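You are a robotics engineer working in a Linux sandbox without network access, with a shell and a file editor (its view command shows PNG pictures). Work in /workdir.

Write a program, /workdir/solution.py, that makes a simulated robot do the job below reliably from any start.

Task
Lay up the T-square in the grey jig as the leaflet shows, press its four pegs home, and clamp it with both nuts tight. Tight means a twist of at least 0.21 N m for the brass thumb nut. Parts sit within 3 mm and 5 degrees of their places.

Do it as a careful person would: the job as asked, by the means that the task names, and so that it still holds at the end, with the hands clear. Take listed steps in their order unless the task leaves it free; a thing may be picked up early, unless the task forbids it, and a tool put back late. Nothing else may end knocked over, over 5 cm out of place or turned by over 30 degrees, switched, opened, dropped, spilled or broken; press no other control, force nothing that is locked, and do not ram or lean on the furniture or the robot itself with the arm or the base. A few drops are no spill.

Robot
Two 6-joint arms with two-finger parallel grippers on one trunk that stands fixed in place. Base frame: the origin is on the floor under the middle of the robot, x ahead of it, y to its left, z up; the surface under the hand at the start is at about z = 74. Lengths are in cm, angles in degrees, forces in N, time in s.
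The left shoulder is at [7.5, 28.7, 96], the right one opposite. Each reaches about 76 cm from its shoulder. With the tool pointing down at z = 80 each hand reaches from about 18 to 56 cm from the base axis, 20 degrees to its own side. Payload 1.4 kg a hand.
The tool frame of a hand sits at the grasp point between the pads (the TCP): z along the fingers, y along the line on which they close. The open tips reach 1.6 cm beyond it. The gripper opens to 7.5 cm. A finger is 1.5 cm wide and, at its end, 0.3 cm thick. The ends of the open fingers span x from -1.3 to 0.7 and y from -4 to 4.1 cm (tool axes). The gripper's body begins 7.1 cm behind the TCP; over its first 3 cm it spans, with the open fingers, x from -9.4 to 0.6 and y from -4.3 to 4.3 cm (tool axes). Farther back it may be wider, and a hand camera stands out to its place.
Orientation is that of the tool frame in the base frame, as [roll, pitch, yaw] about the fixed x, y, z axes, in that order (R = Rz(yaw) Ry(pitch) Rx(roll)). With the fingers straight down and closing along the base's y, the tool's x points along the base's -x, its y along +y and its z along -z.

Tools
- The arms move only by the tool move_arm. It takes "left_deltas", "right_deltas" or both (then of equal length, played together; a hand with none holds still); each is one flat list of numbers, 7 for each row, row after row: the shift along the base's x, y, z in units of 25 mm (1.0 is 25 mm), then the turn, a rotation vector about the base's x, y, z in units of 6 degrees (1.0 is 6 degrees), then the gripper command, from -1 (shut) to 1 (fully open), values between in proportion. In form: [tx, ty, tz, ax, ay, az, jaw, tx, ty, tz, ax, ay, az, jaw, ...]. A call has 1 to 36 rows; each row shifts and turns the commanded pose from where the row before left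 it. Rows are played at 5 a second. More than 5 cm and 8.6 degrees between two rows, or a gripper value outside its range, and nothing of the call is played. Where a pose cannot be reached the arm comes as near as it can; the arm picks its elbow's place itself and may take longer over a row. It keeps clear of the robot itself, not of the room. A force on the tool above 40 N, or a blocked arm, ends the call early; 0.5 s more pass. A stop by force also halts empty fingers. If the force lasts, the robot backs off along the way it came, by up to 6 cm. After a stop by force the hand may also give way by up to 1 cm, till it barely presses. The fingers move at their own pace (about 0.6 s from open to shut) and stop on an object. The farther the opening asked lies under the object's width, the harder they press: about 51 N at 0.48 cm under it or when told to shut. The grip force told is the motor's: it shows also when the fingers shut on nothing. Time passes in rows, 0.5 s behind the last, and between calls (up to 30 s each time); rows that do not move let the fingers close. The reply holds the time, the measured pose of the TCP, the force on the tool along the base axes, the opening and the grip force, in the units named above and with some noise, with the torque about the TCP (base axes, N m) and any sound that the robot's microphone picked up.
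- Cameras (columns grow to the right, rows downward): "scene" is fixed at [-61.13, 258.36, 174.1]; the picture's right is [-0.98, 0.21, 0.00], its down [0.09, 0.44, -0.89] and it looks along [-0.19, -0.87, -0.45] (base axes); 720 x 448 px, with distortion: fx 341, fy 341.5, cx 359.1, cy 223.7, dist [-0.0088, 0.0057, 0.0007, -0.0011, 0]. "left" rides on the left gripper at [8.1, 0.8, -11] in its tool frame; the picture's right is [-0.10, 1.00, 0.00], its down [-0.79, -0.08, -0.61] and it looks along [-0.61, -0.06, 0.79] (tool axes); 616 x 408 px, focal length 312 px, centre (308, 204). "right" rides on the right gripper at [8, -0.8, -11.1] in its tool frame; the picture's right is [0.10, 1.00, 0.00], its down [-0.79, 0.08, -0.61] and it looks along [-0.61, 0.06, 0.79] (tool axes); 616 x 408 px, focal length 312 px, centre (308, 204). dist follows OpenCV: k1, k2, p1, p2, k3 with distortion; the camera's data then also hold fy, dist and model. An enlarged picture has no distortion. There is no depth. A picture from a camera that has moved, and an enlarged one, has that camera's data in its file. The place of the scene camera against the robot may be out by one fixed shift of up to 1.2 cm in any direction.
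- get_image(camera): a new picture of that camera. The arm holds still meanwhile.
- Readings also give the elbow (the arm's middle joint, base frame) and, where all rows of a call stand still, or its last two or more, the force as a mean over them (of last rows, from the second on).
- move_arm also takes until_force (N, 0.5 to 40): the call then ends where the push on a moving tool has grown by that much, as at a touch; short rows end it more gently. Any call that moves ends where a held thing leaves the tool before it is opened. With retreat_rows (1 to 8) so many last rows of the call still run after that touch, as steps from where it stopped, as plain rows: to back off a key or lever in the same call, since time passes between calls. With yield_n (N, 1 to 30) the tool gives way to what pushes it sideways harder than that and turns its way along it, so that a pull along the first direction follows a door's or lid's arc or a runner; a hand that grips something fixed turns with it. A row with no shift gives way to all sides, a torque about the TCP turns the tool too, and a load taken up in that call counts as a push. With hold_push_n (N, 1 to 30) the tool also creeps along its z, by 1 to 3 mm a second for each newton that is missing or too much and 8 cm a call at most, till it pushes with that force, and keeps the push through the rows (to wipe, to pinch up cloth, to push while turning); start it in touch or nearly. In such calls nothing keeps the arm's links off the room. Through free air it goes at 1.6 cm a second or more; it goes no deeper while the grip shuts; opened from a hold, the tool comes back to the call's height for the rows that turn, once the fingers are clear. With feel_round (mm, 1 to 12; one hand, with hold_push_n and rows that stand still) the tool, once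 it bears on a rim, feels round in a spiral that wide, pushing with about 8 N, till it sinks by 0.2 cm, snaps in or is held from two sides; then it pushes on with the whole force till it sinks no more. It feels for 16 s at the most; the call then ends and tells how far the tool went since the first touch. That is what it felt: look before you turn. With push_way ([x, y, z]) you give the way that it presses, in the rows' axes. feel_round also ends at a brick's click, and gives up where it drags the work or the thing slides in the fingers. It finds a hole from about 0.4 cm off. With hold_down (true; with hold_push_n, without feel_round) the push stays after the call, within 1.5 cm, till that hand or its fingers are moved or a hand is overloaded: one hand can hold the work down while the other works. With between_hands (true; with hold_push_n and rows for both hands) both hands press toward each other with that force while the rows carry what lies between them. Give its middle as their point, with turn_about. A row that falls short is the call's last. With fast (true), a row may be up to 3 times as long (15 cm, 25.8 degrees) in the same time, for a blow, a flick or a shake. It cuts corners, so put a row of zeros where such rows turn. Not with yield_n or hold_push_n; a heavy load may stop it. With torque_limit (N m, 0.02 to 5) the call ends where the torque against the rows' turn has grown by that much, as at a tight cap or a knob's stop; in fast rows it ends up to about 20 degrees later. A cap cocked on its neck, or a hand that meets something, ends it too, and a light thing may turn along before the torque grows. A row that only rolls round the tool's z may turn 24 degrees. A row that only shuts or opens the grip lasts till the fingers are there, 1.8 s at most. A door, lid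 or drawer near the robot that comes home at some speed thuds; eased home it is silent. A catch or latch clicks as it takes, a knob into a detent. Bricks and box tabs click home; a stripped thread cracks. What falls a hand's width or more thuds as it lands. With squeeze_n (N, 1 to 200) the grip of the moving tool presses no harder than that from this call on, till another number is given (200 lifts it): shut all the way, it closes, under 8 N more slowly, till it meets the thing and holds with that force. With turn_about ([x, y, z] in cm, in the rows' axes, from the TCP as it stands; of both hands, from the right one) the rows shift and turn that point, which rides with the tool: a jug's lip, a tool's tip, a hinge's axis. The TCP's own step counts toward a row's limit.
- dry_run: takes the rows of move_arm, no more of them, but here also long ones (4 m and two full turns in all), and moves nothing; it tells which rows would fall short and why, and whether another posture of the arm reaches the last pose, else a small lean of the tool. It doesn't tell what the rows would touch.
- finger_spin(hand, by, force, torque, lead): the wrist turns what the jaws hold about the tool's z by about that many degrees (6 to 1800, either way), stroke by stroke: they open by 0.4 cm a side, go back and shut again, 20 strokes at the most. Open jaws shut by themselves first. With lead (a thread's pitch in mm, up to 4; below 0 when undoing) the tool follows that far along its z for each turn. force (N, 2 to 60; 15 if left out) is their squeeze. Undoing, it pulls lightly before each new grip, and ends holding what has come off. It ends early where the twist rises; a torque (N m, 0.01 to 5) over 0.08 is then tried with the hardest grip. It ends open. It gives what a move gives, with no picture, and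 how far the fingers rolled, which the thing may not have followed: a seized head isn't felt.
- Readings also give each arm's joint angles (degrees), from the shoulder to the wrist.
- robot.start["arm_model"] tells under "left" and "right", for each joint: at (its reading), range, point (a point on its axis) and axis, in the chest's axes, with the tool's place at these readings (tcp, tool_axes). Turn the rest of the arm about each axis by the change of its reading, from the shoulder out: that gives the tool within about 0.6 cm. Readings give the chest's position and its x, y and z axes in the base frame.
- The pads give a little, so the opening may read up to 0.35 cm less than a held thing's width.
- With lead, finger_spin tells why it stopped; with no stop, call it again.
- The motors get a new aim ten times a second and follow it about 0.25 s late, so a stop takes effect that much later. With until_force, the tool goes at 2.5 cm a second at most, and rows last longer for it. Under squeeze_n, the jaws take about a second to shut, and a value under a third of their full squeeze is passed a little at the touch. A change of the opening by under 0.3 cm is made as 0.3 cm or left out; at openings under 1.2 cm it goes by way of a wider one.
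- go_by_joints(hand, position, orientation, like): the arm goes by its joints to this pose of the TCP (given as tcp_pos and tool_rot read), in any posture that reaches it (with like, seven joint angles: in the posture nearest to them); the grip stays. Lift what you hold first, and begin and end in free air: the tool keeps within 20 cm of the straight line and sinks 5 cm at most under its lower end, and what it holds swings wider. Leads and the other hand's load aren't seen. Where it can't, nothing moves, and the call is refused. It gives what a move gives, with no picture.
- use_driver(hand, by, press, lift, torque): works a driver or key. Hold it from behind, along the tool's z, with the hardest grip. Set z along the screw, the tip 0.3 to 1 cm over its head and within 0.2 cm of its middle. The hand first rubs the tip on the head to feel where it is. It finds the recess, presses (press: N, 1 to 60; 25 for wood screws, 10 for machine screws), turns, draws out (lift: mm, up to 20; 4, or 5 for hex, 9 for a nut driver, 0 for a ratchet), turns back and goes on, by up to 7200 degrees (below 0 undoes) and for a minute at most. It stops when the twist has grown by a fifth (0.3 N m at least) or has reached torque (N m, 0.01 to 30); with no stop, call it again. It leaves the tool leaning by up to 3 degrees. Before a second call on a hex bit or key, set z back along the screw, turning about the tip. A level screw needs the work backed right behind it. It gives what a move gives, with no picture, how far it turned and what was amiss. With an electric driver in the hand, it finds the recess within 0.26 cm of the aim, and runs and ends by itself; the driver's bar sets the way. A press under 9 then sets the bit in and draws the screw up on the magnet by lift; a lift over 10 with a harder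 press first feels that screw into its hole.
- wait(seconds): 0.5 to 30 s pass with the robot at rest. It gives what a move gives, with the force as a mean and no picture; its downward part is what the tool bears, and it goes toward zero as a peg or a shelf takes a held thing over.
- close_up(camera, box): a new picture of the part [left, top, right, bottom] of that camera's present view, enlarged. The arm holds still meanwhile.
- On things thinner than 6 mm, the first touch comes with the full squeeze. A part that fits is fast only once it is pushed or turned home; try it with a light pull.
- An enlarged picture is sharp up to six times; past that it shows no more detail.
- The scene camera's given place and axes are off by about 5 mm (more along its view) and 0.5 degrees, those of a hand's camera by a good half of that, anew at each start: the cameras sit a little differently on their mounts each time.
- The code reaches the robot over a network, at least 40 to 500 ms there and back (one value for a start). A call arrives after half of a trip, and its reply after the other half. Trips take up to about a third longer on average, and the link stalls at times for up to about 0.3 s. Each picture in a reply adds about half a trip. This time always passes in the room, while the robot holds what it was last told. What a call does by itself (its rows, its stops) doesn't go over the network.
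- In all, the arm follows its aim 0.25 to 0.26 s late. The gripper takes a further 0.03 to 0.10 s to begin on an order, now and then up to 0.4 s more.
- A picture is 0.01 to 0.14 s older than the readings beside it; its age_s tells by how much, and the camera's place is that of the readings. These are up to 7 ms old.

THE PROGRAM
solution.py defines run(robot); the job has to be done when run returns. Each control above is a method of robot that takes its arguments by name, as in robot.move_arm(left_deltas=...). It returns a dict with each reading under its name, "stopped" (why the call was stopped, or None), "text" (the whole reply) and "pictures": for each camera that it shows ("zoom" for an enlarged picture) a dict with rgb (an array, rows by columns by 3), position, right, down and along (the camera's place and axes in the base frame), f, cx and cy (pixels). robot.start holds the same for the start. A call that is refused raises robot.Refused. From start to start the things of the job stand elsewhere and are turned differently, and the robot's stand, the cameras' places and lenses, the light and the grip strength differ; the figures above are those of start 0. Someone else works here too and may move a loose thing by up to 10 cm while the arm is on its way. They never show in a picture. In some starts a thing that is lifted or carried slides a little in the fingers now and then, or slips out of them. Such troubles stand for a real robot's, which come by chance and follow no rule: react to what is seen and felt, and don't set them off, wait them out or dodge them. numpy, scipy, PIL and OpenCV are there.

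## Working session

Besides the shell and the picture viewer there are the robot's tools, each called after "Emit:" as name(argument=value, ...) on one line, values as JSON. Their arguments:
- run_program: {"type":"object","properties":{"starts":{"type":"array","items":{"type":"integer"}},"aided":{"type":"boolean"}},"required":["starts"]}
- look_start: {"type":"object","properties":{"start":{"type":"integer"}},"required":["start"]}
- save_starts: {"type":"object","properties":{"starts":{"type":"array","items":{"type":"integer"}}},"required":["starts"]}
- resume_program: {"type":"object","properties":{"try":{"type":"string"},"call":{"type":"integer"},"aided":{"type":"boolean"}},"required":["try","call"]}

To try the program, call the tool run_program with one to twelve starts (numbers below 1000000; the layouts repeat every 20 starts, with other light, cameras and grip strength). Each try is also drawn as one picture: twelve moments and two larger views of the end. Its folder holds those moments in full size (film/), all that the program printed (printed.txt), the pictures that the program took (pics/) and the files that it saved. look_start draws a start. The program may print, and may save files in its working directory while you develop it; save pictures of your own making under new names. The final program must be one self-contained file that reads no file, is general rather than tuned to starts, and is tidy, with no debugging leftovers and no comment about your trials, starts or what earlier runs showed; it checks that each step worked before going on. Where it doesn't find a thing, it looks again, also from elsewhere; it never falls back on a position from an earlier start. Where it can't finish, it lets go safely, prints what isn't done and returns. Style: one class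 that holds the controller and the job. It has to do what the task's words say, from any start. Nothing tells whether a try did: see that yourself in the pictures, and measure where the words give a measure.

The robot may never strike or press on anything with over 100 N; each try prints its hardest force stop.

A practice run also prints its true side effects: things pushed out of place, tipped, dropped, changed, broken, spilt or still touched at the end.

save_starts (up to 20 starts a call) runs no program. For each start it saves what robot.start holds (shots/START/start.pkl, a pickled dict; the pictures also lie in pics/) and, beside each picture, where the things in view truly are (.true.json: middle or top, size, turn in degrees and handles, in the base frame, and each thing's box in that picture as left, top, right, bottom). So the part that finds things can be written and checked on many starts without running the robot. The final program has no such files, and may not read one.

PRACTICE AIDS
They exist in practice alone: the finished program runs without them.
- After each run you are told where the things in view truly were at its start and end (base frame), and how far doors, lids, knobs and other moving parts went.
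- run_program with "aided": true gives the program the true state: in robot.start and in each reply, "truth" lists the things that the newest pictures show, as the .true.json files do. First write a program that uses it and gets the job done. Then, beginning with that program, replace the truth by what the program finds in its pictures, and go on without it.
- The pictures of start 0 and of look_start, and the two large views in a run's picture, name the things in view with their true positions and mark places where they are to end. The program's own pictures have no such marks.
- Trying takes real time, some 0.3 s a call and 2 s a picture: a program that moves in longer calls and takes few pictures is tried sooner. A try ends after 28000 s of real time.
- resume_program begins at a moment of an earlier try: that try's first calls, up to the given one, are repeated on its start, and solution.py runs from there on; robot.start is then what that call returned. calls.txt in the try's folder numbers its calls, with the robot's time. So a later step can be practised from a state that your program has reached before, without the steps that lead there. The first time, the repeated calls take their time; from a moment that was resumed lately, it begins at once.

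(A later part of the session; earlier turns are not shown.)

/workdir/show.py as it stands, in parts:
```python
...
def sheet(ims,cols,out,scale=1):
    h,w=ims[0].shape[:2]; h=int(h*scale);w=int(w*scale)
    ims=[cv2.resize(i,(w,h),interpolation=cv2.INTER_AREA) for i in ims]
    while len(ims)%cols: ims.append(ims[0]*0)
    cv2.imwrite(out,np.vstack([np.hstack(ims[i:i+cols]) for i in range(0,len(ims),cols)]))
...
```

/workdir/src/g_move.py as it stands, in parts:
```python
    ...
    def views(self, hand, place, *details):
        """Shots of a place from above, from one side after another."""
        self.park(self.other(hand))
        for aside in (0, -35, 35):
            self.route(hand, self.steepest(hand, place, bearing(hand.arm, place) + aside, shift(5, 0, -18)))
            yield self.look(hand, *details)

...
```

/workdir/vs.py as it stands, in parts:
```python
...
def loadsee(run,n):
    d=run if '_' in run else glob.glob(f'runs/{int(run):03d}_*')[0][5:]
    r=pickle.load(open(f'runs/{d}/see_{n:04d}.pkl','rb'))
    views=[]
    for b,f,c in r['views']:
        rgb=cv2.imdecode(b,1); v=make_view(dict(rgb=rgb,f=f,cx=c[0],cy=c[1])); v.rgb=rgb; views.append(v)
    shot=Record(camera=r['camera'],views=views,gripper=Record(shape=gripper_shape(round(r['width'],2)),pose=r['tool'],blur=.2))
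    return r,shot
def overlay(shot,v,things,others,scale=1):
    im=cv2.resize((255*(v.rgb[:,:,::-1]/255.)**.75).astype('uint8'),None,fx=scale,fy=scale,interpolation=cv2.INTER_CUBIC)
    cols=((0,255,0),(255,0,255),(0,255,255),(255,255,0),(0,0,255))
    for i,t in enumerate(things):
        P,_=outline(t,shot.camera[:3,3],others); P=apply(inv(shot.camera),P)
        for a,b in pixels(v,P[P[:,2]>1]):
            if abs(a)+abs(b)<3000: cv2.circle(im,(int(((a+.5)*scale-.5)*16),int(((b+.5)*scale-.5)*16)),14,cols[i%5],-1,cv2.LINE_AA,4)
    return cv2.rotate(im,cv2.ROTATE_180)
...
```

```bash
cd /workdir; cat src/h_*.py
```

```text
    # ------------------------------------------------------------ laying up

    def every(self, kind):
        return [part for part in self.parts if part.kind.endswith(kind)]

    def next_part(self, kind, seat):
        """The part of this kind that is in a hand or astray, or else the loose one nearest to the seat."""
        loose = [part for part in self.every(kind) if part.seat is None]
        return min(loose, key=lambda part: norm((part.pose - self.jig.pose @ seat)[:3, 3])
                   * (part.kind == kind and not part.lost and all(hand.held is not part for hand in self.hands)))

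    def nudge(self, peg):
        """Pushes a peg that no grip can take toward the side where there is most room."""
        middle, others = apply(peg.pose, 0.4 * Z), [thing for thing in self.scene() if thing is not peg]
        hand, choices = self.nearest_hand(middle), []
        heading = bearing(hand.arm, middle)
        for way, aside in itertools.product(ring(0, 0, 0, 1, 12), (-30, 0, 30)):
            axes = self.steepest(hand, apply(flat(*middle, heading), 3 * X), heading + aside, room=15)[:3, :3]
            start = pose(middle - 2 * way, axes) @ shift(-0.66, 0, -1.6)
            room = [self.clearance(shift(*far * way) @ start, 0, others) for far in (0, 2, 4)]
            room += [apart(placed(peg, shift(*2 * way + 0.4 * Z) @ peg.pose), thing) for thing in others]
            choices.append((min(room) + 0.2 * norm(np.cross(way, peg.pose[:3, 0])), shift(z=-0.3) @ start, 4 * way))
        self.park(self.other(hand))
        peg.lost = True
        self.shove(hand, *max(choices, key=lambda choice: choice[0])[1:])

    def stand_up(self, peg):
        """Lays a fallen peg on the jig's plate, takes it again aslant, and sets it on end there."""
        merit, hand, grip, peg.pose = self.choose_grip(peg, shift(z=0.5) @ FREE_SPOT)
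        if merit < 0.1 or lean_of(peg.pose) > 20:
            return self.nudge(peg)
        self.park(self.other(hand))
        self.pick(hand, peg, grip)
        self.put_back(hand)
        peg.pose = self.jig.pose @ FREE_SPOT
        hand = self.nearest_hand(peg.pose[:3, 3])
        self.park(self.other(hand))
        self.pick(hand, peg, tipped((-0.6, 0, 0.03), 0, 45))
        hand.grip = hand.grip @ ON_END
        recast(peg, "peg", peg.pose @ ON_END)
        self.put_back(hand)

    def make_ready(self, part):
        """Finds a part that is astray, and stands a fallen peg up."""
        for _ in range(4):
            if part.lost:
                (self.seek_peg if part.kind.endswith("peg") else self.seek)(part)
            if part.kind != "fallen peg":
                return
            self.stand_up(part)
        raise RuntimeError("the fallen peg cannot be gripped")

    def fetch(self, part, seat, watched=False):
        """Gets a part into a hand, while the other hand stands back or watches the seat.

        Returns the hand, and the seat turned to suit its grip.
        """
        hand = next((hand for hand in self.hands if hand.held is part), None)
        if hand and part.lost:
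            with contextlib.suppress(RuntimeError):
                self.check_load(hand)
        if hand and (part.lost or part.kind == "fallen peg"):
            self.put_back(hand)
        if hand is None or hand.held is None:
            self.make_ready(part)
            merit, hand, grip, part.pose = self.choose_grip(part, seat)
            if merit < 0.1:
                raise RuntimeError(f"no hand can take the {part.kind} to its place")
        if watched:
            self.watch(self.other(hand), seat[:3, 3] + 2 * Z)
        else:
            self.park(self.other(hand))
        if hand.held is None:
            self.pick(hand, part, grip)
            self.check_load(hand)
        return hand, inv(self.jig.pose) @ self.best_turn(hand, part, self.jig.pose @ seat, inv(hand.grip), 0.8)[1]

    def off_seat(self, part, seat, marks):
        """How far the part's marks lie beside their places, and how far above them, at the most."""
        misses = apply(inv(self.jig.pose) @ part.pose, marks) - apply(seat, marks)
        return norm(misses[:, :2], axis=1).max(), misses[:, 2].max()

    def insert(self, hand, seat, mouth, marks):
        """Lines the held part up over guides that begin at the height of mouth, and lowers it to a seat."""
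        part, depth = hand.held, mouth - 0.07 - seat[2, 3]
        way = self.line_up(hand, shift(z=depth) @ seat, marks, 0.055)
        goal = shift(z=-depth) @ self.tool(hand, hand.angles + way * np.eye(6)[SHOULDER])
        self.dip(hand, way, np.clip(depth, 0.4, 0.8))
        if depth > 1:
            self.see_work(hand, marks)
            if self.off_seat(part, seat, marks)[1] > depth - 0.15:
                raise RuntimeError(f"the {part.kind} stands on the edge of its place")
            goal = self.jig.pose @ seat @ inv(hand.grip)
        self.press(hand, goal, -3 * Z, 0.25)
        self.see_work(hand, marks)
        tips_below = np.clip(-apply(inv(hand.grip), (0.66, 0, 1.6))[2], 0, 0.35)
        if self.off_seat(part, seat, marks)[1] > 0.36 + tips_below:
            raise RuntimeError(f"the {part.kind} does not lie flat in its place")

    def see_laid(self, shot, part, seat, reach):
        """Measures where a part lies in the jig, near a seat and at its height. Returns that pose."""
        known, part.seat, part.pose = part.seat, None, self.jig.pose @ seat
        try:
            self.see_jig(shot)
            part.pose = self.jig.pose @ seat
            self.see_loose(shot, part, reach, 0.02)
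        finally:
            part.seat = known
        found = inv(self.jig.pose) @ part.pose
        return flat(*found[:2, 3], seat[2, 3], yaw_of(found))

    def count_in(self, part, seat):
        """From now on the part belongs to the jig and moves with it."""
        part.seat, part.pose = seat, self.jig.pose @ seat

    def lay(self, kind, seat, mouth, marks, slack=0.25):
        """Lays a part at a seat in the jig, and sees that it lies there after letting go."""
        part, marks = self.next_part(kind, seat), np.outer(marks, X)
        hand, seat = self.fetch(part, seat)
        self.insert(hand, seat, mouth, marks)
        self.release(hand)
        for shot in self.second_looks(hand, part.pose[:3, 3], *[apply(part.pose, mark + AROUND) for mark in marks]):
            with contextlib.suppress(RuntimeError):
                found = self.see_laid(shot, part, seat, slack + 0.3)
                if self.off_seat(part, seat, marks)[0] < slack:
                    return self.count_in(part, seat if kind == "nut" else found)
        raise RuntimeError(f"the {kind} is not in its place")

    def draw_jig(self):
        """Draws the jig nearer, since its far stud lies beyond the reach of both hands."""
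        head = self.jig.home @ shift(y=HEAD)
        self.slide_jig(shift(-np.clip(head[0, 3] - 46, 0, 7)) @ head @ turn(Z, -9) @ shift(y=-HEAD))

    def rake(self, stem):
        """Hooks the shut finger tips behind the stem's tail and swings it about its head, toward the robot."""
        hand = self.nearest_hand(apply(stem.pose, TAIL * X))
        near = np.sign(apply(inv(stem.pose), hand.arm.points[0])[1])
        board = np.clip(apply(stem.pose, 8.4 * X)[2] - BATTEN, self.floor, self.floor + 0.5)
        hand.jaw = -1.0
        self.park(self.other(hand))

        def swung(degrees):
            head = flat(*apply(stem.pose, 8.4 * X)[:2], board + BATTEN, yaw_of(stem.pose) - near * degrees)
            return head @ turn(Y, -2.3) @ shift(-8.4)

        swings, grip = np.arange(-15, 45), tipped((-13, 0, 0.05), 0, 34)
        eases = np.array([self.ease(hand, stem, swung(swing), grip, 5.6) for swing in swings])
        swing = swings[eases > eases.max() - 0.3].mean()
        if swing > 0:
            tips = [apply(stem.pose, (-11, -near * behind, -0.35)) for behind in (4.0, 3.8, 3.6, 3.4)]
            end, push = apply(swung(swing), (-11, -near * 2.3, -0.6)), 0 * Z
        else:   # too near for a hook: the tips drag it back by its top
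            tips, end, push = [apply(stem.pose, (-12, 0, 0.5))], apply(swung(swing), (-12, 0, 0.5)), -7 * Z
        starts = [self.solve(hand, self.steepest(hand, tip, 8 * near)) for tip in tips]
        first = next((angles for angles, room in starts if room > 7), starts[-1][0])
        last = self.solve(hand, self.steepest(hand, end, 8 * near, room=20))[0]
        self.route(hand, self.tool(hand, self.raised(hand, first, 3)))
        self.dip(hand, (first - hand.angles)[SHOULDER], 0)
        self.play((hand, self.lead(hand, np.linspace(first, last, 24)[1:], 1.5 * unit(end - tips[0]) + push)), hold=2)
        self.relax(hand)
        self.rise(hand, 3)
        stem.pose = swung(swing)
        self.seek(stem)

    def lay_stem(self):
        """Lays the stem in the jig a little short of its stop, holding it by its tail."""
        stem, seat = self.every("stem")[0], shift(y=-2) @ STEM_SEAT
        if not any(hand.held for hand in self.hands):
            self.seek(stem)
            for enough in (0.6, 0.6, 0.5, 0.35, 0.2):
                if self.choose_grip(stem, seat)[0] > enough:
                    break
                self.rake(stem)
        self.lay("stem", seat, FENCE, (-11, -2), slack=1.0)

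    def see_stem(self, hand, seat):
        """Measures the stem, which is expected at a seat, against the jig."""
        stem, head = self.every("stem")[0], apply(self.jig.pose, (0, HEAD, 4))
        self.count_in(stem, seat)
        self.route(hand, self.steepest(hand, head, -20 * hand.aside, shift(2, 0, -6)))
        shot = self.look(hand, apply(self.jig.pose, grid((-8, 8), (HEAD - 3, HEAD + 3), [4])))
        self.count_in(stem, self.see_laid(shot, stem, seat, 2.2))

    def push_stem_home(self):
        """Pushes the stem by its tail end against the stop at the head."""
        stem, hand = self.every("stem")[0], self.nearest_hand(apply(self.jig.pose, TAIL * Y))
        for beyond in (1.7, 2.1, 2.5):
            tail, short = stem.seat[1, 3] - 14, STEM_SEAT[1, 3] - stem.seat[1, 3]
            self.shove(hand, self.jig.pose @ tipped((0, tail - 2, 2.7), 90, 33), (short + beyond) * self.jig.pose[:3, 1])
            self.see_stem(hand, shift(y=short) @ stem.seat)
            if stem.seat[1, 3] > STEM_SEAT[1, 3] - 0.1:
                return
        raise RuntimeError("the stem does not lie against its stop")

    def lay_filler(self, side):
        """Pushes the stem's head out of the bay on this side (1: the far one), and lays a filler there."""
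        stem, hand = self.every("stem")[0], self.nearest_hand(apply(self.jig.pose, TAIL * Y))
        carrying = any(one.held for one in self.hands)
        if self.retries and not carrying:
            self.see_stem(hand, stem.seat)
        for attempt in range(4):
            inside, edge = side * apply(stem.seat, 12 * X)[0], apply(stem.seat, (8, -1.9 * side, 0))[0]
            if inside < (-0.15 if side > 0 else 0.1) or carrying:
                return self.lay("filler", shift(4.75 if side > 0 else -4.81, HEAD, 3.55), FENCE, (-2.85, 2.85))
            start, way = (edge + 1.3, inside + 1.0) if side > 0 else (edge - 2.0, inside + 1.7)
            self.shove(hand, self.jig.pose @ tipped((start, 7, 2.8), 0, 30), -side * (way + 0.3 * attempt) * self.jig.pose[:3, 0])
            self.see_stem(hand, STEM_SEAT)
        raise RuntimeError("the stem lies in the filler's way")

    def peg_seat(self, bore):
        """The seat of a peg, under the hole in the red cheek that is nearest to this place along the head."""
        holes = apply(self.every("red cheek")[0].seat, np.outer(BORES, X))
        return shift(*holes[np.abs(holes[:, 0] - bore).argmin(), :2], PEG_HOME)

    def drive(self, hand):
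        """Presses the held peg down ever harder, until it is heard to snap home, and lets go."""
        for force in range(7, 32, 4):
            if "snap" not in self.heard:
                self.play((hand, [hand.angles + self.effort(hand, hand.angles, -force * Z)]), hold=3)
        self.release(hand)

    def set_peg(self, bore):
        """Sets a peg into its hole, with the other hand watching from the side, and presses it down."""
        marks, peg = np.zeros((1, 3)), self.next_part("peg", self.peg_seat(bore))
        hand, seat = self.fetch(peg, shift(z=0.3) @ self.peg_seat(bore), watched=True)
        seat, self.heard = shift(z=-0.3) @ seat, ""
        self.dip(hand, self.line_up(hand, shift(z=STACK - 0.05 - PEG_HOME) @ seat, marks, 0.04, self.other(hand)), 0.8)
        self.see_jig(self.look(hand, box_of(peg, 2)))
        if self.off_seat(peg, seat, marks)[1] > 1.6:
            raise RuntimeError("the peg stands on the edge of its hole")
        self.press(hand, self.jig.pose @ shift(z=0.6) @ seat @ inv(hand.grip), -3 * Z, 0.25)
        self.drive(hand)
        self.count_in(peg, seat)

    def see_proud(self, hand, part):
        """How far a peg or a nut stands above its seat."""
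        for shot in self.second_looks(hand, part.pose[:3, 3], box_of(part, 2)):
            with contextlib.suppress(RuntimeError):
                self.see_jig(shot)
                return self.see_height(shot, part)
        raise RuntimeError(f"the {part.kind} is not at its place")

    def check_peg(self, bore):
        """Sees that a peg is home, and grips and presses it again while it is not."""
        peg = min(self.every("peg"), key=lambda peg: norm((peg.pose - self.jig.pose @ self.peg_seat(bore))[:3, 3]))
        hand = min(self.hands, key=lambda hand: norm((self.tool(hand) - peg.pose)[:3, 3]))
        for _ in range(3):
            proud = self.see_proud(hand, peg)
            if proud < (0.25 if "snap" in self.heard else 0.12):
                return
            _, hand, grip, where = self.choose_grip(placed(peg, shift(z=proud) @ peg.pose), shift(z=0.3) @ peg.seat)
            self.park(self.other(hand))
            hand.jaw, self.heard, hold = 2.6 / 3.75 - 1, "", inv(self.jig.pose) @ where @ grip
            self.route(hand, shift(z=2.5) @ self.jig.pose @ hold)
            self.see_jig(self.look(hand, box_of(peg, 2)))
            self.travel(hand, self.jig.pose @ hold, step=0.8)
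            self.grasp(hand, peg, self.jig.pose @ hold)
            self.drive(hand)
        raise RuntimeError("the peg does not go home")

    # ------------------------------------------------------------ clamping

    def nut_on(self, side):
        return max(self.every("nut"), key=lambda nut: side * nut.seat[0, 3])

    def choose_stroke(self, nut):
        """The hand, its first pose in the nut's frame, and the degrees of the longest easy stroke."""
        choices = []
        for hand in self.hands:
            headings = bearing(hand.arm, nut.pose[:3, 3]) - yaw_of(nut.pose) + span(90, 7.5)
            for tilt in range(14, 44, 4):
                grip = tipped((tilt / 60 - 0.8, 0, 0.75), 0, tilt)
                easy = [heading for heading in headings if self.ease(hand, nut, nut.pose @ turn(Z, heading), grip, 4.9) > 0.7]
                sweep = (len(easy) - 1) // 4 * 30
                if sweep > 0:
                    choices.append((sweep + 5 * hand.aside - 0.1 * tilt, hand, turn(Z, np.mean(easy) + sweep / 2) @ grip, sweep))
        if not choices:
            raise RuntimeError("no hand can turn the nut")
        return max(choices, key=lambda choice: choice[0])[1:]

    def see_nut(self, hand, nut):
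        """Shifts the jig to where a look at this nut puts it."""
        expected = nut.pose
        self.play((hand, []), hold=3)
        try:
            self.see_loose(self.look(hand, box_of(nut, 1)), nut, 1.0)
        finally:
            self.jig.lost = nut.lost
        self.put_jig(shift(*(nut.pose - expected)[:3, 3]) @ self.jig.pose)

    def swing(self, hand, nut, first, angles, **options):
        """Takes the tool round a nut, through these clockwise angles from its first pose."""
        path = [hand.angles]
        for angle in angles:
            path.append(self.solve(hand, nut.pose @ turn(Z, -angle) @ first, path[-1])[0])
        return self.play((hand, self.lead(hand, np.array(path[1:]))), **options)

    def work_nut(self, nut, squeeze, stroke):
        """Grips a nut again and again for a stroke, until stroke(hand, first pose, degrees) says enough."""
        hand, first, sweep = self.choose_stroke(nut)
        self.park(self.other(hand))
        hand.jaw = 4.9 / 3.75 - 1
        self.route(hand, shift(z=2.5) @ nut.pose @ first)
        self.see_nut(hand, nut)
        self.travel(hand, nut.pose @ first, step=0.8)
        for count in itertools.count(1):
            if nut.turned > 1.6 * FREE_RUN:
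                raise RuntimeError("the nut does not come down on the bar")
            want = self.solve(hand, nut.pose @ first, hand.angles)[0]
            self.settle(hand, want, self.leverage(hand, want, [nut.pose[:3, 3]], (0.6, 0.6, 1), 2), 0.24)
            self.set_jaw(0, hand, squeeze=squeeze)
            if not 2.5 < hand.width < 3.1:
                raise RuntimeError("the nut is not between the fingers")
            before = self.tool(hand)
            try:
                enough = stroke(hand, first, sweep)
            finally:
                made = -wrap(yaw_of(self.tool(hand) @ inv(before)) + 90) + 90
                nut.turned += made
                nut.seat[2, 3] = max(NUT_START - nut.turned / 360 * PITCH, NUT_HOME - 0.05)
                self.put_jig(self.jig.pose)
            self.anchor(hand, hand.angles)
            self.set_jaw(4.9, hand)
            if enough:
                break
            self.swing(hand, nut, first, np.linspace(made, 0, int(abs(made) / 15) + 3)[1:], fast=True)
            if count % 6 == 0:
                self.see_nut(hand, nut)
        self.rise(hand, 2.5)
        return hand

    def run_down(self, side, degrees=np.inf):
        """Spins a nut down in a light grip, until it has made so many degrees in all or is snug."""
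        nut = self.nut_on(side)

        def stroke(hand, first, sweep):
            left = degrees - nut.turned
            sweep = np.clip(left, 15, sweep)
            if nut.turned + sweep < FREE_RUN - 150:
                return self.swing(hand, nut, first, np.arange(15, sweep + 1, 15), fast=True)
            return self.swing(hand, nut, first, np.arange(7.5, sweep + 1, 7.5), torque_limit=0.13) or left < sweep + 15

        self.work_nut(nut, 10, stroke)

    def tighten(self, side):
        """Turns a nut on in a hard grip, by small steps, until the wrist reads the full twist."""
        nut = self.nut_on(side)

        def stroke(hand, first, sweep):
            angle, step = wrap(yaw_of(nut.pose @ first @ inv(self.tool(hand)))), 1.0
            while angle < sweep and hand.torque[2] < TIGHT:
                angle, before = angle + step, self.tool(hand)
                self.swing(hand, nut, first, [angle])
                step = min(step + 1, 3) if yaw_of(before @ inv(self.tool(hand))) > 0.7 * step else 1.0
            return hand.torque[2] >= TIGHT

        hand = self.work_nut(nut, 200, stroke)
        if nut.seat[2, 3] + self.see_proud(hand, nut) > NUT_HOME + 0.3:
            raise RuntimeError("the nut is not down on the bar")

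    def return_jig(self):
        if norm(gap(self.jig.home, self.jig.pose)[:2]) > 1.2:
            self.slide_jig(self.jig.home)

    # ------------------------------------------------------------ the job as a whole

    def steps(self):
        """Each step in words, its method and that method's arguments, in the leaflet's order."""
        return [("find the jig and the parts", self.find_things),
                ("draw the jig within reach", self.draw_jig),
                ("lay the dark cheek", self.lay, "dark cheek", shift(0, HEAD, BED), FENCE, (-7.2, 7.2)),
                ("lay the stem", self.lay_stem),
                ("push the stem to its stop", self.push_stem_home),
                ("lay the far filler", self.lay_filler, 1),
                ("lay the near filler", self.lay_filler, -1),
                ("lay the red cheek", self.lay, "red cheek", shift(0, HEAD, 4.05), FENCE, (-7.2, 7.2)),
                *[step for number, bore in enumerate(BORES[::-1], 1) for step in (
                    (f"set peg {number} in", self.set_peg, bore), (f"press peg {number} home", self.check_peg, bore))],
                ("lay the bar", self.lay, "bar", shift(0, HEAD, STACK), STUD_TOP + 0.15, (-STUD, STUD)),
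                ("set the far nut on", self.lay, "nut", shift(STUD, HEAD, NUT_START), STUD_TOP, [0]),
                ("set the near nut on", self.lay, "nut", shift(-STUD, HEAD, NUT_START), STUD_TOP, [0]),
                ("run the far nut down", self.run_down, 1, FREE_RUN),
                ("run the near nut down snug", self.run_down, -1),
                ("make the far nut snug", self.run_down, 1),
                ("tighten the far nut", self.tighten, 1),
                ("tighten the near nut", self.tighten, -1)]

    def regroup(self):
        """After a mishap: lets go of all but a carried part, lifts the hands and finds the jig again."""
        for hand in self.hands:
            self.anchor(hand, hand.angles)
            if hand.held and hand.width < hand.held.size[1] - 0.5:
                hand.held.lost, hand.held = True, None
            if not hand.held and hand.jaw == -1 and hand.width > 0.3:
                self.set_jaw(hand.width + 1.2, hand)
            if self.tool(hand)[2, 3] < self.floor + 11:
                self.rise(hand, 3.5)
        if self.jig.lost:
            self.seek_jig()

    def empty_hands(self):
        for hand in self.hands:
            if hand.held:
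                self.put_back(hand)

    def clear_hands(self):
        self.regroup()
        self.empty_hands()
        for hand in self.hands:
            self.park(hand)

    def attempt(self, name, step, *arguments):
        """Does a step, and after a mishap tries it again, at times with a fresh grip. Returns whether it is done."""
        for self.retries in range(TRIES):
            try:
                if self.retries:
                    self.regroup()
                if self.retries % 4 == 3:
                    self.empty_hands()
                step(*arguments)
                return True
            except (RuntimeError, ValueError, self.robot.Refused) as mishap:
                print(f"While trying to {name}: {mishap}.")
        return False

    def run(self):
        for hand in self.hands:
            self.find_mount(hand)
        undone = self.steps()
        while undone and self.attempt(*undone[0]):
            undone.pop(0)
        undone = [step[0] for step in undone]
        closing = [("put down what the hands hold", self.clear_hands)] * bool(undone)
        closing += [("slide the jig back", self.return_jig)] * (self.jig.home is not None)
        undone += [step[0] for step in closing + [("take the hands away", self.clear_hands)] if not self.attempt(*step)]
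        print("Not done: " + "; ".join(undone) + "." if undone else "The T-square is laid up, pegged and clamped.")


def run(robot):
    TSquareJob(robot).run()
```

```bash
cd /workdir; cat devhook.py common.py; echo ------; cat logs.py drop.py exp_full_tail.py; echo -----; cat off.py vs.py; ls
```

```text
import pickle, time, sys, base64, os
np.set_printoptions(precision=2,suppress=True,linewidth=170)
DEG=np.array([1,1,1,57.3,57.3,57.3])
class Tap:
    def __init__(s,robot,n=0): s.r=robot; s.start=robot.start; s.n=n; s.Refused=robot.Refused
    def __getattr__(s,name):
        def f(**k):
            try: r=getattr(s.r,name)(**k)
            except s.Refused as e: log('   [refused]',s.n,name,e); raise
            s.n+=1
            if r.get('stopped'): log('   [stop]',s.n,r['stopped'])
            for key in r:
                if 'reach' in key: log('   [reach]',s.n,key,r[key])
            snd=[l for l in r['text'].split('\n') if 'sound' in l.lower() or 'heard' in l.lower() or 'micro' in l.lower()]
            if snd: log('   [snd]',s.n,snd)
            return r
        return f
_LOG=open('log.txt','w')
def log(*a): print(*a,file=_LOG,flush=True)
_mv=make_view
def make_view(p):
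    v=_mv(p); v.rgb=p['rgb']; return v
_al=align
METS=[]
def align(*a,**k):
    r=_al(*a,**k); METS.append(r[1:]); return r
_tr=TSquareJob.track
DUMP=True
def _track(s,shots,things,pivot,spread,shifts):
    METS.clear()
    met,m=_tr(s,shots,things,pivot,spread,shifts)
    log(f'   see {[x.n for x in shots]} {shots[0].hand.side[0]} {things[0].kind} {met:.2f}/{len(METS)//2}',None if m is None else untwist(inv(pivot)@m@pivot)*DEG)
    for shot in shots if DUMP else []:
        fn=f'see_{shot.n:04d}.pkl'
        rec=pickle.load(open(fn,'rb')) if os.path.exists(fn) else dict(side=shot.hand.side,width=shot.hand.width,tool=shot.gripper.pose,views=[(cv2.imencode('.jpg',v.rgb,[1,95])[1],v.focal,v.centre) for v in shot.views],fits=[])
        sc=s.scene()
        rec['camera']=shot.camera
        rec['fits'].append(dict(camera=shot.camera,grippers=[(h.width,s.tool(h)) for h in s.hands],shots=[x.n for x in shots],scene=[(t.kind,t.pose) for t in sc],things=[[i for i,t in enumerate(sc) if t is u][0] for u in things],move=m,pivot=pivot,spread=spread,shifts=shifts.astype('float16'),met=met))
        pickle.dump(rec,open(fn,'wb'))
    return met,m
TSquareJob.track=_track
_lk=TSquareJob.look
def _look(s,*a):
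    shot=_lk(s,*a); shot.n=s.robot.n; return shot
TSquareJob.look=_look
def checkpoint(s,name):
    st={k:v for k,v in vars(s).items() if k not in('robot','reply')}
    pickle.dump((s.robot.n,st),open(f'ck_{name}.pkl','wb')); log('== checkpoint',name,'call',s.robot.n,'t',s.reply['t'])
def begin(robot):
    if STATE is None: return TSquareJob(Tap(robot))
    n,st=pickle.loads(base64.b64decode(STATE)); s=TSquareJob.__new__(TSquareJob); vars(s).update(st); s.robot=Tap(robot,n); s.reply=robot.start; s.heard=''
    for t in s.parts:
        new=make_part(t.kind)
        for k,v in vars(new).items():
            if k in('shape','size','holes','period') or not hasattr(t,k): setattr(t,k,v)
    s.jig.shape=jig_shape()
    return s
def verbose(*names):
    for name in names:
        def mk(name,f):
            def g(s,*a,**k):
                n,t=s.robot.n,s.reply['t']; r=f(s,*a,**k); log(f'  {name} calls {n}-{s.robot.n} {s.reply["t"]-t:.0f}s',*([r] if isinstance(r,(float,bool,np.bool_)) else [])); return r
            return g
        setattr(TSquareJob,name,mk(name,getattr(TSquareJob,name)))
verbose('pick','line_up','slide_jig')
_os=TSquareJob.off_seat
def _off(s,p,seat,marks):
    r=_os(s,p,seat,marks); log('  off_seat',p.kind,np.array(r),untwist(inv(s.jig.pose@seat)@p.pose)*DEG); return r
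TSquareJob.off_seat=_off
_cg=TSquareJob.choose_grip
def _cgr(s,p,seat):
    r=_cg(s,p,seat); log('  grip',p.kind,round(r[0],2),r[1].side,apply(r[2],[.66,0,1.6]),round(180-lean_of(r[2])),'at',r[3][:3,3],round(yaw_of(r[3]))); return r
TSquareJob.choose_grip=_cgr

_se=search
def search(shots,screens,thing,plane,area,count):
    r=_se(shots,screens,thing,plane,area,count); log('   search',thing.kind,[(round(float(m),2),w[:3,3].round(1).tolist(),round(yaw_of(w))) for m,w in r]); return r
_sp=search_pegs
def search_pegs(*a):
    r=_sp(*a); log('   search pegs',[(round(float(m),2),w[:3,3].round(1).tolist()) for m,w in r]); return r
_pl2=TSquareJob.play
def pl(s,*p,**k):
    _pl2(s,*p,**k); h=p[0][0]; log('    play',s.robot.n,apply(inv(s.jig.pose)@s.tool(h),[.66,0,1.6]),h.force,h.torque,h.width)
def loud(on=True): TSquareJob.play=pl if on else _pl2
def err(s,part,seat): return untwist(inv(s.jig.pose@seat)@part.pose)*DEG
def check(s,R,*parts):
    head=apply(s.jig.pose,[0,HEAD,4])
    s.route(R,s.steepest(R,head,-20*R.aside,shift(2,0,-6)))
    shot=s.look(R,apply(s.jig.pose,grid((-8,8),(HEAD-3,HEAD+3),[4]))); s.see_jig(shot)
    for p in parts:
        s.see_loose(shot,p,0.8,3); p.seat=inv(s.jig.pose)@p.pose; log('  IN JIG',p.kind,untwist(p.seat)*DEG,apply(p.seat,[14,0,0]) if p.kind=='stem' else '')
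def kinds(s,k): return [p for p in s.parts if p.kind==k]
_ssp=search_stray_peg
def search_stray_peg(shots,screens,places):
    r=_ssp(shots,screens,places); log('   stray',shots[-1].n,round(float(r[0]),2),r[1],r[2],r[3])
    pickle.dump(dict(shots=[dict(camera=x.camera,tool=x.gripper.pose,width=x.hand.width,views=[(cv2.imencode('.jpg',v.rgb,[1,97])[1],v.focal,v.centre) for v in x.views]) for x in shots],screens=[(t.kind,t.pose) for t in screens],places=places,r=r),open(f'stray_{shots[-1].n}.pkl','wb'))
    return r
verbose('nudge','stand_up','put_back')
------
import resource, traceback
_at=TSquareJob.attempt
def _attempt(s,name,step,*a):
    s.index=getattr(s,'index',0)
    checkpoint(s,f'{s.index:02d}'); log('## STEP',s.index,name,'cpu',round(time.process_time()),'real',time.strftime('%H:%M:%S'),'rss',resource.getrusage(0).ru_maxrss//1024)
    def logged(*a):
        try: return step(*a)
        except Exception as e:
            log('!! MISHAP',s.robot.n,repr(e),[f.name for f in traceback.extract_tb(e.__traceback__)][1:]); raise
    r=_at(s,name,logged,*a); s.index+=1
    if s.index>STOP: raise SystemExit
    return r
TSquareJob.attempt=_attempt
_sw=TSquareJob.swing
def _swing(s,hand,nut,first,angles,**k):
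    r=_sw(s,hand,nut,first,angles,**k)
    if hand.jaw<-.9: log('   sw',s.robot.n,round(nut.turned),round(angles[-1],1),round(wrap(yaw_of(nut.pose@first@inv(s.tool(hand)))-90)+90,1),hand.width,apply(inv(nut.pose)@s.tool(hand)@inv(turn(Z,-angles[-1])@first),[0,0,0]),hand.force,hand.torque[2])
    return r
TSquareJob.swing=_swing
_sh=TSquareJob.see_height
def _seeh(s,shot,p):
    r=_sh(s,shot,p); log('  height',p.kind,round(r,2),round(p.seat[2,3],2),s.heard); return r
TSquareJob.see_height=_seeh
_ci=TSquareJob.count_in
def _count(s,p,seat):
    log('  IN',p.kind,seat[:3,3],round(yaw_of(seat),2),apply(seat,[12,0,0]) if p.kind=='stem' else ''); _ci(s,p,seat)
TSquareJob.count_in=_count
_sk=TSquareJob.seek
def _seek(s,p):
    was=p.pose; _sk(s,p); log('  seek',p.kind,was[:3,3],round(yaw_of(was),1),'->',p.pose[:3,3],round(yaw_of(p.pose),1),round(lean_of(p.pose),1))
TSquareJob.seek=_seek
_sj=TSquareJob.slide_jig
def _slide(s,goal):
    _sj(s,goal); log('  jig',s.jig.pose[:3,3],round(yaw_of(s.jig.pose),1),'goal',goal[:3,3],round(yaw_of(goal),1))
TSquareJob.slide_jig=_slide
verbose('drive','rake')
_sl=TSquareJob.see_lying
def _lying(s,shot,p,roughs):
    global log
    keep=log; log=lambda *a:None
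    try: r=_sl(s,shot,p,roughs)
    finally: log=keep
    log('   lying',shot.n,p.kind,round(float(r[0]),2),r[1][:3,3],round(yaw_of(r[1]),1),untwist(inv(levelled(r[1]))@r[1])[3:5]*57.3); return r
TSquareJob.see_lying=_lying
_rk=TSquareJob.rake
def _rake(s,stem):
    pl=s.play
    def play(*p,**k):
        pl(*p,**k); h=p[0][0]
        if s.tool(h)[2,3]<81: log('    play',s.robot.n,apply(s.tool(h),[.66,0,1.6]),h.angles,h.force)
    s.play=play
    try: _rk(s,stem)
    finally: del s.play
TSquareJob.rake=_rake
DROPS={'peg':.25,'dark cheek':.4,'red cheek':.3,'stem':.35,'filler':.25,'bar':.4,'nut':.2}
RND=np.random.default_rng()
_lu=TSquareJob.line_up
def _lineup(s,hand,entry,*a,**k):
    part=hand.held; key=(getattr(s,'index',0),part.kind); s.dropped=getattr(s,'dropped',{})
    first=key not in s.dropped; s.dropped[key]=1
    if first and RND.random()<DROPS.get(part.kind,0):
        frac=RND.uniform(.12,.97)
        def play(plan,**k):
            h,aims=plan; n=max(2,int(len(aims)*frac)); rows=[]; wide=(h.width+1.6)/3.75-1
            for j,aim in enumerate(aims[:n]+[aims[n-1]]*3):
                h.aim=aim
                for g in between(h.sent,forward(h.arm,aim)[0],4.8,8.4):
                    way,h.sent=gap(g,h.sent),g; rows+=[*way[:3]/2.5,*np.degrees(way[3:])/6,-1 if j<n-1 else wide]
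            for i in range(0,len(rows),252): s.read(s.robot.move_arm(**{h.side+'_deltas':rows[i:i+252]}))
            del s.play; s.set_jaw(0,h); log('DROP',part.kind,round(frac,2),part.pose[:3,3]); raise RuntimeError('dropped on purpose')
        s.play=play
    return _lu(s,hand,entry,*a,**k)
TSquareJob.line_up=_lineup
STOP=99
def run(robot):
    s=begin(robot)
    if STATE is not None:
        s.find_mount=lambda h:None; st=TSquareJob.steps(s)[s.index:]; TSquareJob.steps=lambda s:st; TSquareJob.find_mount=lambda s,h:None; del s.find_mount
    try: s.run()
    except SystemExit: pass
    log('## END',s.robot.n,s.reply['t'],time.process_time())
-----
import pickle,glob,sys,time
exec(compile(''.join(open(f).read() for f in sorted(glob.glob('/workdir/src/[a-h]_*.py'))),'all','exec'))
from show import sheet
np.set_printoptions(precision=2,suppress=True,linewidth=170)
DEG=np.array([1,1,1,57.3,57.3,57.3])
def load(fn):
    n,st=pickle.load(open(fn,'rb')); s=TSquareJob.__new__(TSquareJob); vars(s).update(st); return s
def part_of(s,k,i=0): return [p for p in s.parts if p.kind==k][i]
# python vs.py RUN n1,n2[:view] cols scale [raw]
from off import *
_sh={}
def shp(k):
    if k not in _sh: _sh[k]=jig_shape() if k=='jig' else socket_shape() if k=='socket' else make_part(k).shape
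    return _sh[k]
def loadsee(run,n):
    d=run if '_' in run else glob.glob(f'runs/{int(run):03d}_*')[0][5:]
    r=pickle.load(open(f'runs/{d}/see_{n:04d}.pkl','rb'))
    views=[]
    for b,f,c in r['views']:
        rgb=cv2.imdecode(b,1); v=make_view(dict(rgb=rgb,f=f,cx=c[0],cy=c[1])); v.rgb=rgb; views.append(v)
    shot=Record(camera=r['camera'],views=views,gripper=Record(shape=gripper_shape(round(r['width'],2)),pose=r['tool'],blur=.2))
    return r,shot
def overlay(shot,v,things,others,scale=1):
    im=cv2.resize((255*(v.rgb[:,:,::-1]/255.)**.75).astype('uint8'),None,fx=scale,fy=scale,interpolation=cv2.INTER_CUBIC)
    cols=((0,255,0),(255,0,255),(0,255,255),(255,255,0),(0,0,255))
    for i,t in enumerate(things):
        P,_=outline(t,shot.camera[:3,3],others); P=apply(inv(shot.camera),P)
        for a,b in pixels(v,P[P[:,2]>1]):
            if abs(a)+abs(b)<3000: cv2.circle(im,(int(((a+.5)*scale-.5)*16),int(((b+.5)*scale-.5)*16)),14,cols[i%5],-1,cv2.LINE_AA,4)
    return cv2.rotate(im,cv2.ROTATE_180)
if __name__=='__main__':
    ims=[];sc=float(sys.argv[4])
    for a in sys.argv[2].split(','):
        n,_,vi=a.partition(':'); r,shot=loadsee(sys.argv[1],int(n))
        scene=[Record(kind=k,shape=shp(k),pose=p) for k,p in r['fits'][-1]['scene']]; th=[]
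        for f in r['fits']:
            for i in f['things']:
                scene[i].pose=r['camera']@inv(f.get('camera',r['camera']))@(np.eye(4) if f['move'] is None else f['move'])@f['scene'][i][1]; th.append(scene[i])
        scene+=[Record(shape=gripper_shape(round(w,2)),pose=p) for w,p in f.get('grippers',[])]
        for k in ([int(c) for c in vi] if vi else range(len(shot.views))):
            im=overlay(shot,shot.views[k],th if len(sys.argv)<6 else [],scene+[shot.gripper],sc); cv2.putText(im,f'{n}:{k}',(5,20),0,.6,(0,255,0),2); ims.append(im)
    sheet(ims,int(sys.argv[3]),'v/a.png',1)
__pycache__
cal.pkl
common.py
dev.py
devhook.py
drop.py
e1.py
e2.py
e3.py
e4.py
e5.py
ed.py
exp.py
exp_drop_tail.py
exp_full.py
exp_full_tail.py
exp_nut.py
fing.pkl
jigfit.pkl
kin.py
last.py
lg.sh
lib0.py
lib1.py
logs.py
meas.py
meas2.py
meas3.py
mk.sh
o1.txt
o2.txt
off.py
pics
plot.py
re_.py
runs
sets.pkl
shots
show.py
solution.py
src
src_052
src_ctx5
src_ctx6a
src_ctx7a
src_ctx8a
src_ctx9a
start0
t1.py
t10.py
t11.py
t12.py
t13.py
t14.py
t15.py
t16.py
t2.py
t20.py
t21.py
t22.py
t23.py
t24.py
t25.py
t26.py
t27.py
t28.py
t29.py
t3.py
t30.py
t31.py
t32.py
t33.py
t34.py
t35.py
t36.py
t37.py
t38.py
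t39.py
t4.py
t40.py
t41.py
t42.py
t5.py
t6.py
t7.py
t8.py
t9.py
v
vis.py
vs.py
```

```bash
cd /workdir; cat src/[a-h]_*.py > solution.py; cp -r src src_ctx10a; for s in 110 111 112 114 116 117 118 119 120 121; do echo "=== $s"; grep -n "DROP\|MISHAP\|lying\|seek\|stray" runs/060_start$s/log.txt | tail -n 60 | awk '/DROP/{buf=""} {buf=buf"\n"$0} END{print buf}' | head -n 12 | cut -c1-200; done; ls runs/060_start110 | grep -v see_ | head -40; ls runs/060_start110/film
```

```text
=== 110

311:DROP bar 0.92 [46.31  4.52 84.35]
312:!! MISHAP 688 RuntimeError('dropped on purpose') ['lay', 'insert', '_lineup', 'g', 'line_up', 'route', 'play']
315:   lying 693 bar 0.42 [49.8  11.6  74.99] 169.6 [-0.01 -0.13]
322:   lying 696 bar 0.45 [49.9  11.53 74.59] 169.7 [0.22 0.17]
323:  seek bar [46.31  4.55 84.31] -9.9 -> [49.9  11.53 74.59] 169.7 0.3
325:!! MISHAP 696 RuntimeError('no hand can take the bar to its place') ['lay', 'fetch']
327:!! MISHAP 698 RuntimeError('no hand can take the bar to its place') ['lay', 'fetch']
329:!! MISHAP 700 RuntimeError('no hand can take the bar to its place') ['lay', 'fetch']
331:!! MISHAP 702 RuntimeError('no hand can take the bar to its place') ['lay', 'fetch']
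333:!! MISHAP 704 RuntimeError('no hand can take the bar to its place') ['lay', 'fetch']
335:!! MISHAP 706 RuntimeError('no hand can take the bar to its place') ['lay', 'fetch']
=== 111

23:DROP dark cheek 0.66 [51.11 10.38 83.67]
24:!! MISHAP 58 RuntimeError('dropped on purpose') ['lay', 'insert', '_lineup', 'g', 'line_up', 'route', 'play']
27:   lying 64 dark cheek 0.37 [52.11 11.3  74.96] 172.6 [-1.81 -0.15]
34:   lying 67 dark cheek 0.48 [52.02 11.22 74.67] 172.5 [0.28 0.14]
35:  seek dark cheek [51.11 10.36 83.7 ] -6.5 -> [52.02 11.22 74.67] 172.5 0.3
37:!! MISHAP 67 RuntimeError('no hand can take the dark cheek to its place') ['lay', 'fetch']
39:!! MISHAP 69 RuntimeError('no hand can take the dark cheek to its place') ['lay', 'fetch']
41:!! MISHAP 71 RuntimeError('no hand can take the dark cheek to its place') ['lay', 'fetch']
43:!! MISHAP 73 RuntimeError('no hand can take the dark cheek to its place') ['lay', 'fetch']
45:!! MISHAP 75 RuntimeError('no hand can take the dark cheek to its place') ['lay', 'fetch']
47:!! MISHAP 77 RuntimeError('no hand can take the dark cheek to its place') ['lay', 'fetch']
=== 112

437:DROP nut 0.71 [47.62 -7.2  82.49]
438:!! MISHAP 870 RuntimeError('dropped on purpose') ['lay', 'insert', '_lineup', 'g', 'line_up', 'route', 'play']
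441:   lying 876 nut 0.0 [35.84 -4.02 75.1 ] 29.6 [0. 0.]
448:   lying 879 nut 0.0 [ 39.14 -20.52  79.3 ] 19.8 [0. 0.]
455:   lying 882 nut 0.0 [ 39.14 -20.52  79.3 ] 19.8 [0. 0.]
456:!! MISHAP 882 RuntimeError('the nut was not found') ['lay', 'fetch', 'make_ready', '_seek', 'seek']
459:   lying 887 nut 0.0 [36.14 -1.32 76.  ] 29.6 [0. 0.]
466:   lying 890 nut 0.0 [ 39.59 -20.67  79.3 ] 9.9 [0. 0.]
473:   lying 893 nut 0.0 [ 39.59 -20.67  79.3 ] 9.9 [0. 0.]
474:!! MISHAP 893 RuntimeError('the nut was not found') ['lay', 'fetch', 'make_ready', '_seek', 'seek']
477:   lying 898 nut 0.0 [36.14 -0.42 76.  ] 29.6 [0. 0.]
=== 114

23:DROP dark cheek 0.86 [47.8   3.36 82.78]
24:!! MISHAP 64 RuntimeError('dropped on purpose') ['lay', 'insert', '_lineup', 'g', 'line_up', 'route', 'play']
27:   lying 70 dark cheek 0.22 [51.24 12.85 75.12] 178.2 [ 0.04 -0.53]
34:   lying 73 dark cheek 0.2 [51.44 12.86 74.9 ] 178.1 [-0.07 -0.03]
41:   lying 76 dark cheek 0.44 [50.67 12.38 76.76] 178.1 [-22.73  -1.07]
42:!! MISHAP 76 RuntimeError('the dark cheek was not found') ['lay', 'fetch', 'make_ready', '_seek', 'seek']
45:   lying 81 dark cheek 0.23 [51.37 12.79 75.06] 178.2 [-0.01  0.06]
52:   lying 84 dark cheek 0.2 [51.25 13.23 75.89] 178.2 [-0.03 -0.02]
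59:   lying 87 dark cheek 0.44 [50.64 12.16 76.7 ] 178.2 [-7.26 -0.52]
60:!! MISHAP 87 RuntimeError('the dark cheek was not found') ['lay', 'fetch', 'make_ready', '_seek', 'seek']
63:   lying 92 dark cheek 0.24 [51.42 12.8  75.07] 178.3 [-0.03  0.01]
=== 116

23:DROP dark cheek 0.81 [49.35  4.84 83.82]
24:!! MISHAP 60 RuntimeError('dropped on purpose') ['lay', 'insert', '_lineup', 'g', 'line_up', 'route', 'play']
27:   lying 66 dark cheek 0.22 [51.5  11.6  75.06] 170.3 [ 0. -0.]
34:   lying 69 dark cheek 0.29 [51.59 11.58 74.56] 170.5 [0.05 0.15]
41:   lying 72 dark cheek 0.47 [51.81 11.43 74.71] 170.3 [-0.06  0.28]
42:!! MISHAP 72 RuntimeError('the dark cheek was not found') ['lay', 'fetch', 'make_ready', '_seek', 'seek']
45:   lying 77 dark cheek 0.26 [51.58 11.6  74.88] 170.4 [ 0.01 -0.17]
52:   lying 80 dark cheek 0.3 [51.61 11.53 74.51] 170.6 [0.04 0.17]
59:   lying 83 dark cheek 0.47 [51.85 11.47 74.71] 170.3 [-0.08  0.29]
60:!! MISHAP 83 RuntimeError('the dark cheek was not found') ['lay', 'fetch', 'make_ready', '_seek', 'seek']
63:   lying 88 dark cheek 0.28 [51.61 11.58 74.9 ] 170.4 [ 0.01 -0.15]
=== 117

163:DROP red cheek 0.4 [55.17 24.74 83.44]
164:!! MISHAP 352 RuntimeError('dropped on purpose') ['lay', 'insert', '_lineup', 'g', 'line_up', 'route', 'play']
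167:   lying 358 red cheek 0.59 [55.37 29.4  75.3 ] 1.0 [13.17 -0.06]
174:   lying 361 red cheek 0.57 [55.45 29.5  74.84] 1.5 [15.09 -0.57]
175:  seek red cheek [55.18 24.72 83.48] -1.8 -> [55.45 29.5  74.84] 1.5 15.1
177:!! MISHAP 361 RuntimeError('no hand can take the red cheek to its place') ['lay', 'fetch']
179:!! MISHAP 363 RuntimeError('no hand can take the red cheek to its place') ['lay', 'fetch']
181:!! MISHAP 365 RuntimeError('no hand can take the red cheek to its place') ['lay', 'fetch']
183:!! MISHAP 367 RuntimeError('no hand can take the red cheek to its place') ['lay', 'fetch']
185:!! MISHAP 369 RuntimeError('no hand can take the red cheek to its place') ['lay', 'fetch']
187:!! MISHAP 371 RuntimeError('no hand can take the red cheek to its place') ['lay', 'fetch']
=== 118

178:DROP red cheek 0.56 [53.81 18.21 83.96]
179:!! MISHAP 358 RuntimeError('dropped on purpose') ['lay', 'insert', '_lineup', 'g', 'line_up', 'route', 'play']
182:   lying 364 red cheek 0.58 [54.73 22.07 75.12] 179.3 [-10.76  -0.31]
189:   lying 367 red cheek 0.59 [54.67 22.09 75.13] 179.7 [-14.68   0.16]
190:  seek red cheek [53.82 18.2  83.99] -4.7 -> [54.67 22.09 75.13] 179.7 14.7
192:!! MISHAP 367 RuntimeError('no hand can take the red cheek to its place') ['lay', 'fetch']
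194:!! MISHAP 369 RuntimeError('no hand can take the red cheek to its place') ['lay', 'fetch']
196:!! MISHAP 371 RuntimeError('no hand can take the red cheek to its place') ['lay', 'fetch']
198:!! MISHAP 373 RuntimeError('no hand can take the red cheek to its place') ['lay', 'fetch']
200:!! MISHAP 375 RuntimeError('no hand can take the red cheek to its place') ['lay', 'fetch']
202:!! MISHAP 377 RuntimeError('no hand can take the red cheek to its place') ['lay', 'fetch']
=== 119

303:DROP peg 0.89 [44.24  4.68 81.69]
304:!! MISHAP 640 RuntimeError('dropped on purpose') ['set_peg', '_lineup', 'g', 'line_up', 'route', 'play']
305:   stray 654 0.91 [37.04  7.04 79.  ] 312 35
309:   stray 669 0.91 [36.06 -4.31 77.95] 96 60
313:   stray 686 1.01 [37.54  7.29 78.55] 0 0
316:!! MISHAP 692 RuntimeError('the peg is not where it was') ['set_peg', 'fetch', 'g', 'pick', 'see_loose']
317:   stray 706 1.0 [36.94  6.99 79.  ] 336 35
321:   stray 721 0.88 [36.63 -4.84 77.3 ] 96 90
324:!! MISHAP 727 RuntimeError('the fallen peg is not where it was') ['set_peg', 'fetch', 'make_ready', 'g', 'stand_up', 'g', 'pick', 'see_loose']
325:   stray 739 1.05 [36.03 -9.64 77.3 ] 84 90
328:!! MISHAP 743 RuntimeError('the fallen peg is not where it was') ['set_peg', 'fetch', 'make_ready', 'g', 'stand_up', 'g', 'pick', 'see_loose']
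=== 120

62:DROP stem 0.86 [46.09 -9.33 83.17]
63:!! MISHAP 119 RuntimeError('dropped on purpose') ['lay_stem', 'lay', 'insert', '_lineup', 'g', 'line_up', 'route', 'play']
66:   lying 125 stem 0.0 [53.37 14.64 76.  ] 179.0 [0. 0.]
73:   lying 128 stem 0.0 [ 30.87 -14.76  79.3 ] 177.0 [0. 0.]
80:   lying 131 stem 0.0 [70.92 -2.46 79.3 ] -89.9 [0. 0.]
81:!! MISHAP 131 RuntimeError('the stem was not found') ['lay_stem', '_seek', 'seek']
84:   lying 136 stem 0.0 [ 64.32 -26.46  75.1 ] 63.4 [0. 0.]
91:   lying 139 stem 0.0 [ 31.17 -13.56  79.3 ] -176.9 [0. 0.]
98:   lying 142 stem 0.0 [70.92 -2.46 79.3 ] -90.9 [0. 0.]
99:!! MISHAP 142 RuntimeError('the stem was not found') ['lay_stem', '_seek', 'seek']
102:   lying 147 stem 0.0 [53.37 14.79 76.  ] -179.9 [0. 0.]
=== 121

275:DROP bar 0.71 [52.47  8.21 82.91]
276:!! MISHAP 561 RuntimeError('dropped on purpose') ['lay', 'insert', '_lineup', 'g', 'line_up', 'route', 'play']
279:   lying 567 bar 0.5 [54.45 10.36 74.9 ] 172.9 [ 0.14 -0.24]
280:  seek bar [52.47  8.22 82.86] -6.2 -> [54.45 10.36 74.9 ] 172.9 0.3
282:!! MISHAP 567 RuntimeError('no hand can take the bar to its place') ['lay', 'fetch']
284:!! MISHAP 569 RuntimeError('no hand can take the bar to its place') ['lay', 'fetch']
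286:!! MISHAP 571 RuntimeError('no hand can take the bar to its place') ['lay', 'fetch']
288:!! MISHAP 573 RuntimeError('no hand can take the bar to its place') ['lay', 'fetch']
290:!! MISHAP 575 RuntimeError('no hand can take the bar to its place') ['lay', 'fetch']
292:!! MISHAP 577 RuntimeError('no hand can take the bar to its place') ['lay', 'fetch']
294:!! MISHAP 579 RuntimeError('no hand can take the bar to its place') ['lay', 'fetch']
calls.txt
ck_00.pkl
ck_01.pkl
ck_02.pkl
ck_03.pkl
ck_04.pkl
ck_05.pkl
ck_06.pkl
ck_07.pkl
ck_08.pkl
ck_09.pkl
ck_10.pkl
ck_11.pkl
ck_12.pkl
ck_13.pkl
ck_14.pkl
ck_15.pkl
ck_16.pkl
ck_17.pkl
ck_18.pkl
ck_19.pkl
film
film.png
log.txt
pics
printed.txt
solution.py
stray_549.pkl
00_0s.png
01_46s.png
02_92s.png
03_147s.png
04_215s.png
05_299s.png
06_413s.png
07_568s.png
08_743s.png
09_916s.png
10_1072s.png
11_1195s.png
```

```bash
cd /workdir; cat show.py; ls runs/060_start110/pics | head -20; ls runs/060_start110/pics | wc -l; cat > t43.py <<'E'
from vs import *
import os
ims=[]
for st,ns in ((110,(693,696)),(114,(70,73,76)),(116,(66,69,72)),(112,(876,879,882)),(120,(125,128,131)),(117,(358,361))):
    for n in ns:
        try: r,shot=loadsee(f'060_start{st}',n)
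        except Exception as e: print(st,n,e); continue
        im=overlay(shot,shot.views[0],[],[],1); cv2.putText(im,f'{st}:{n}',(5,20),0,.6,(0,255,0),2); ims.append(im)
sheet(ims[:8],3,'v/a.png',1); sheet(ims[8:],3,'v/b.png',1)
E
python t43.py
```

```text
import cv2,numpy as np,pickle,sys,glob,os
def sheet(ims,cols,out,scale=1):
    h,w=ims[0].shape[:2]; h=int(h*scale);w=int(w*scale)
    ims=[cv2.resize(i,(w,h),interpolation=cv2.INTER_AREA) for i in ims]
    while len(ims)%cols: ims.append(ims[0]*0)
    cv2.imwrite(out,np.vstack([np.hstack(ims[i:i+cols]) for i in range(0,len(ims),cols)]))
if __name__=='__main__':
    d=glob.glob(f'runs/{int(sys.argv[1]):03d}_*')[0]
    fs=sorted(glob.glob(d+'/pics/*.png'),key=lambda f:int(os.path.basename(f).split('_')[0]))
    fs=eval('fs['+sys.argv[2]+']')
    ims=[]
    for f in fs:
        im=cv2.imread(f)
        if im.shape[1]==616: im=cv2.rotate(im,cv2.ROTATE_180)
        cv2.putText(im,os.path.basename(f)[:-4],(5,25),0,.8,(0,255,0),2); ims.append(im)
    sheet(ims,int(sys.argv[3]),'v/a.png',float(sys.argv[4]))
000_left.json
000_left.png
000_right.json
000_right.png
000_scene.json
000_scene.png
001_zoom.json
001_zoom.png
002_zoom.json
002_zoom.png
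003_zoom.json
003_zoom.png
004_zoom.json
004_zoom.png
006_left.json
006_left.png
009_left.json
009_left.png
011_left.json
011_left.png
530
```

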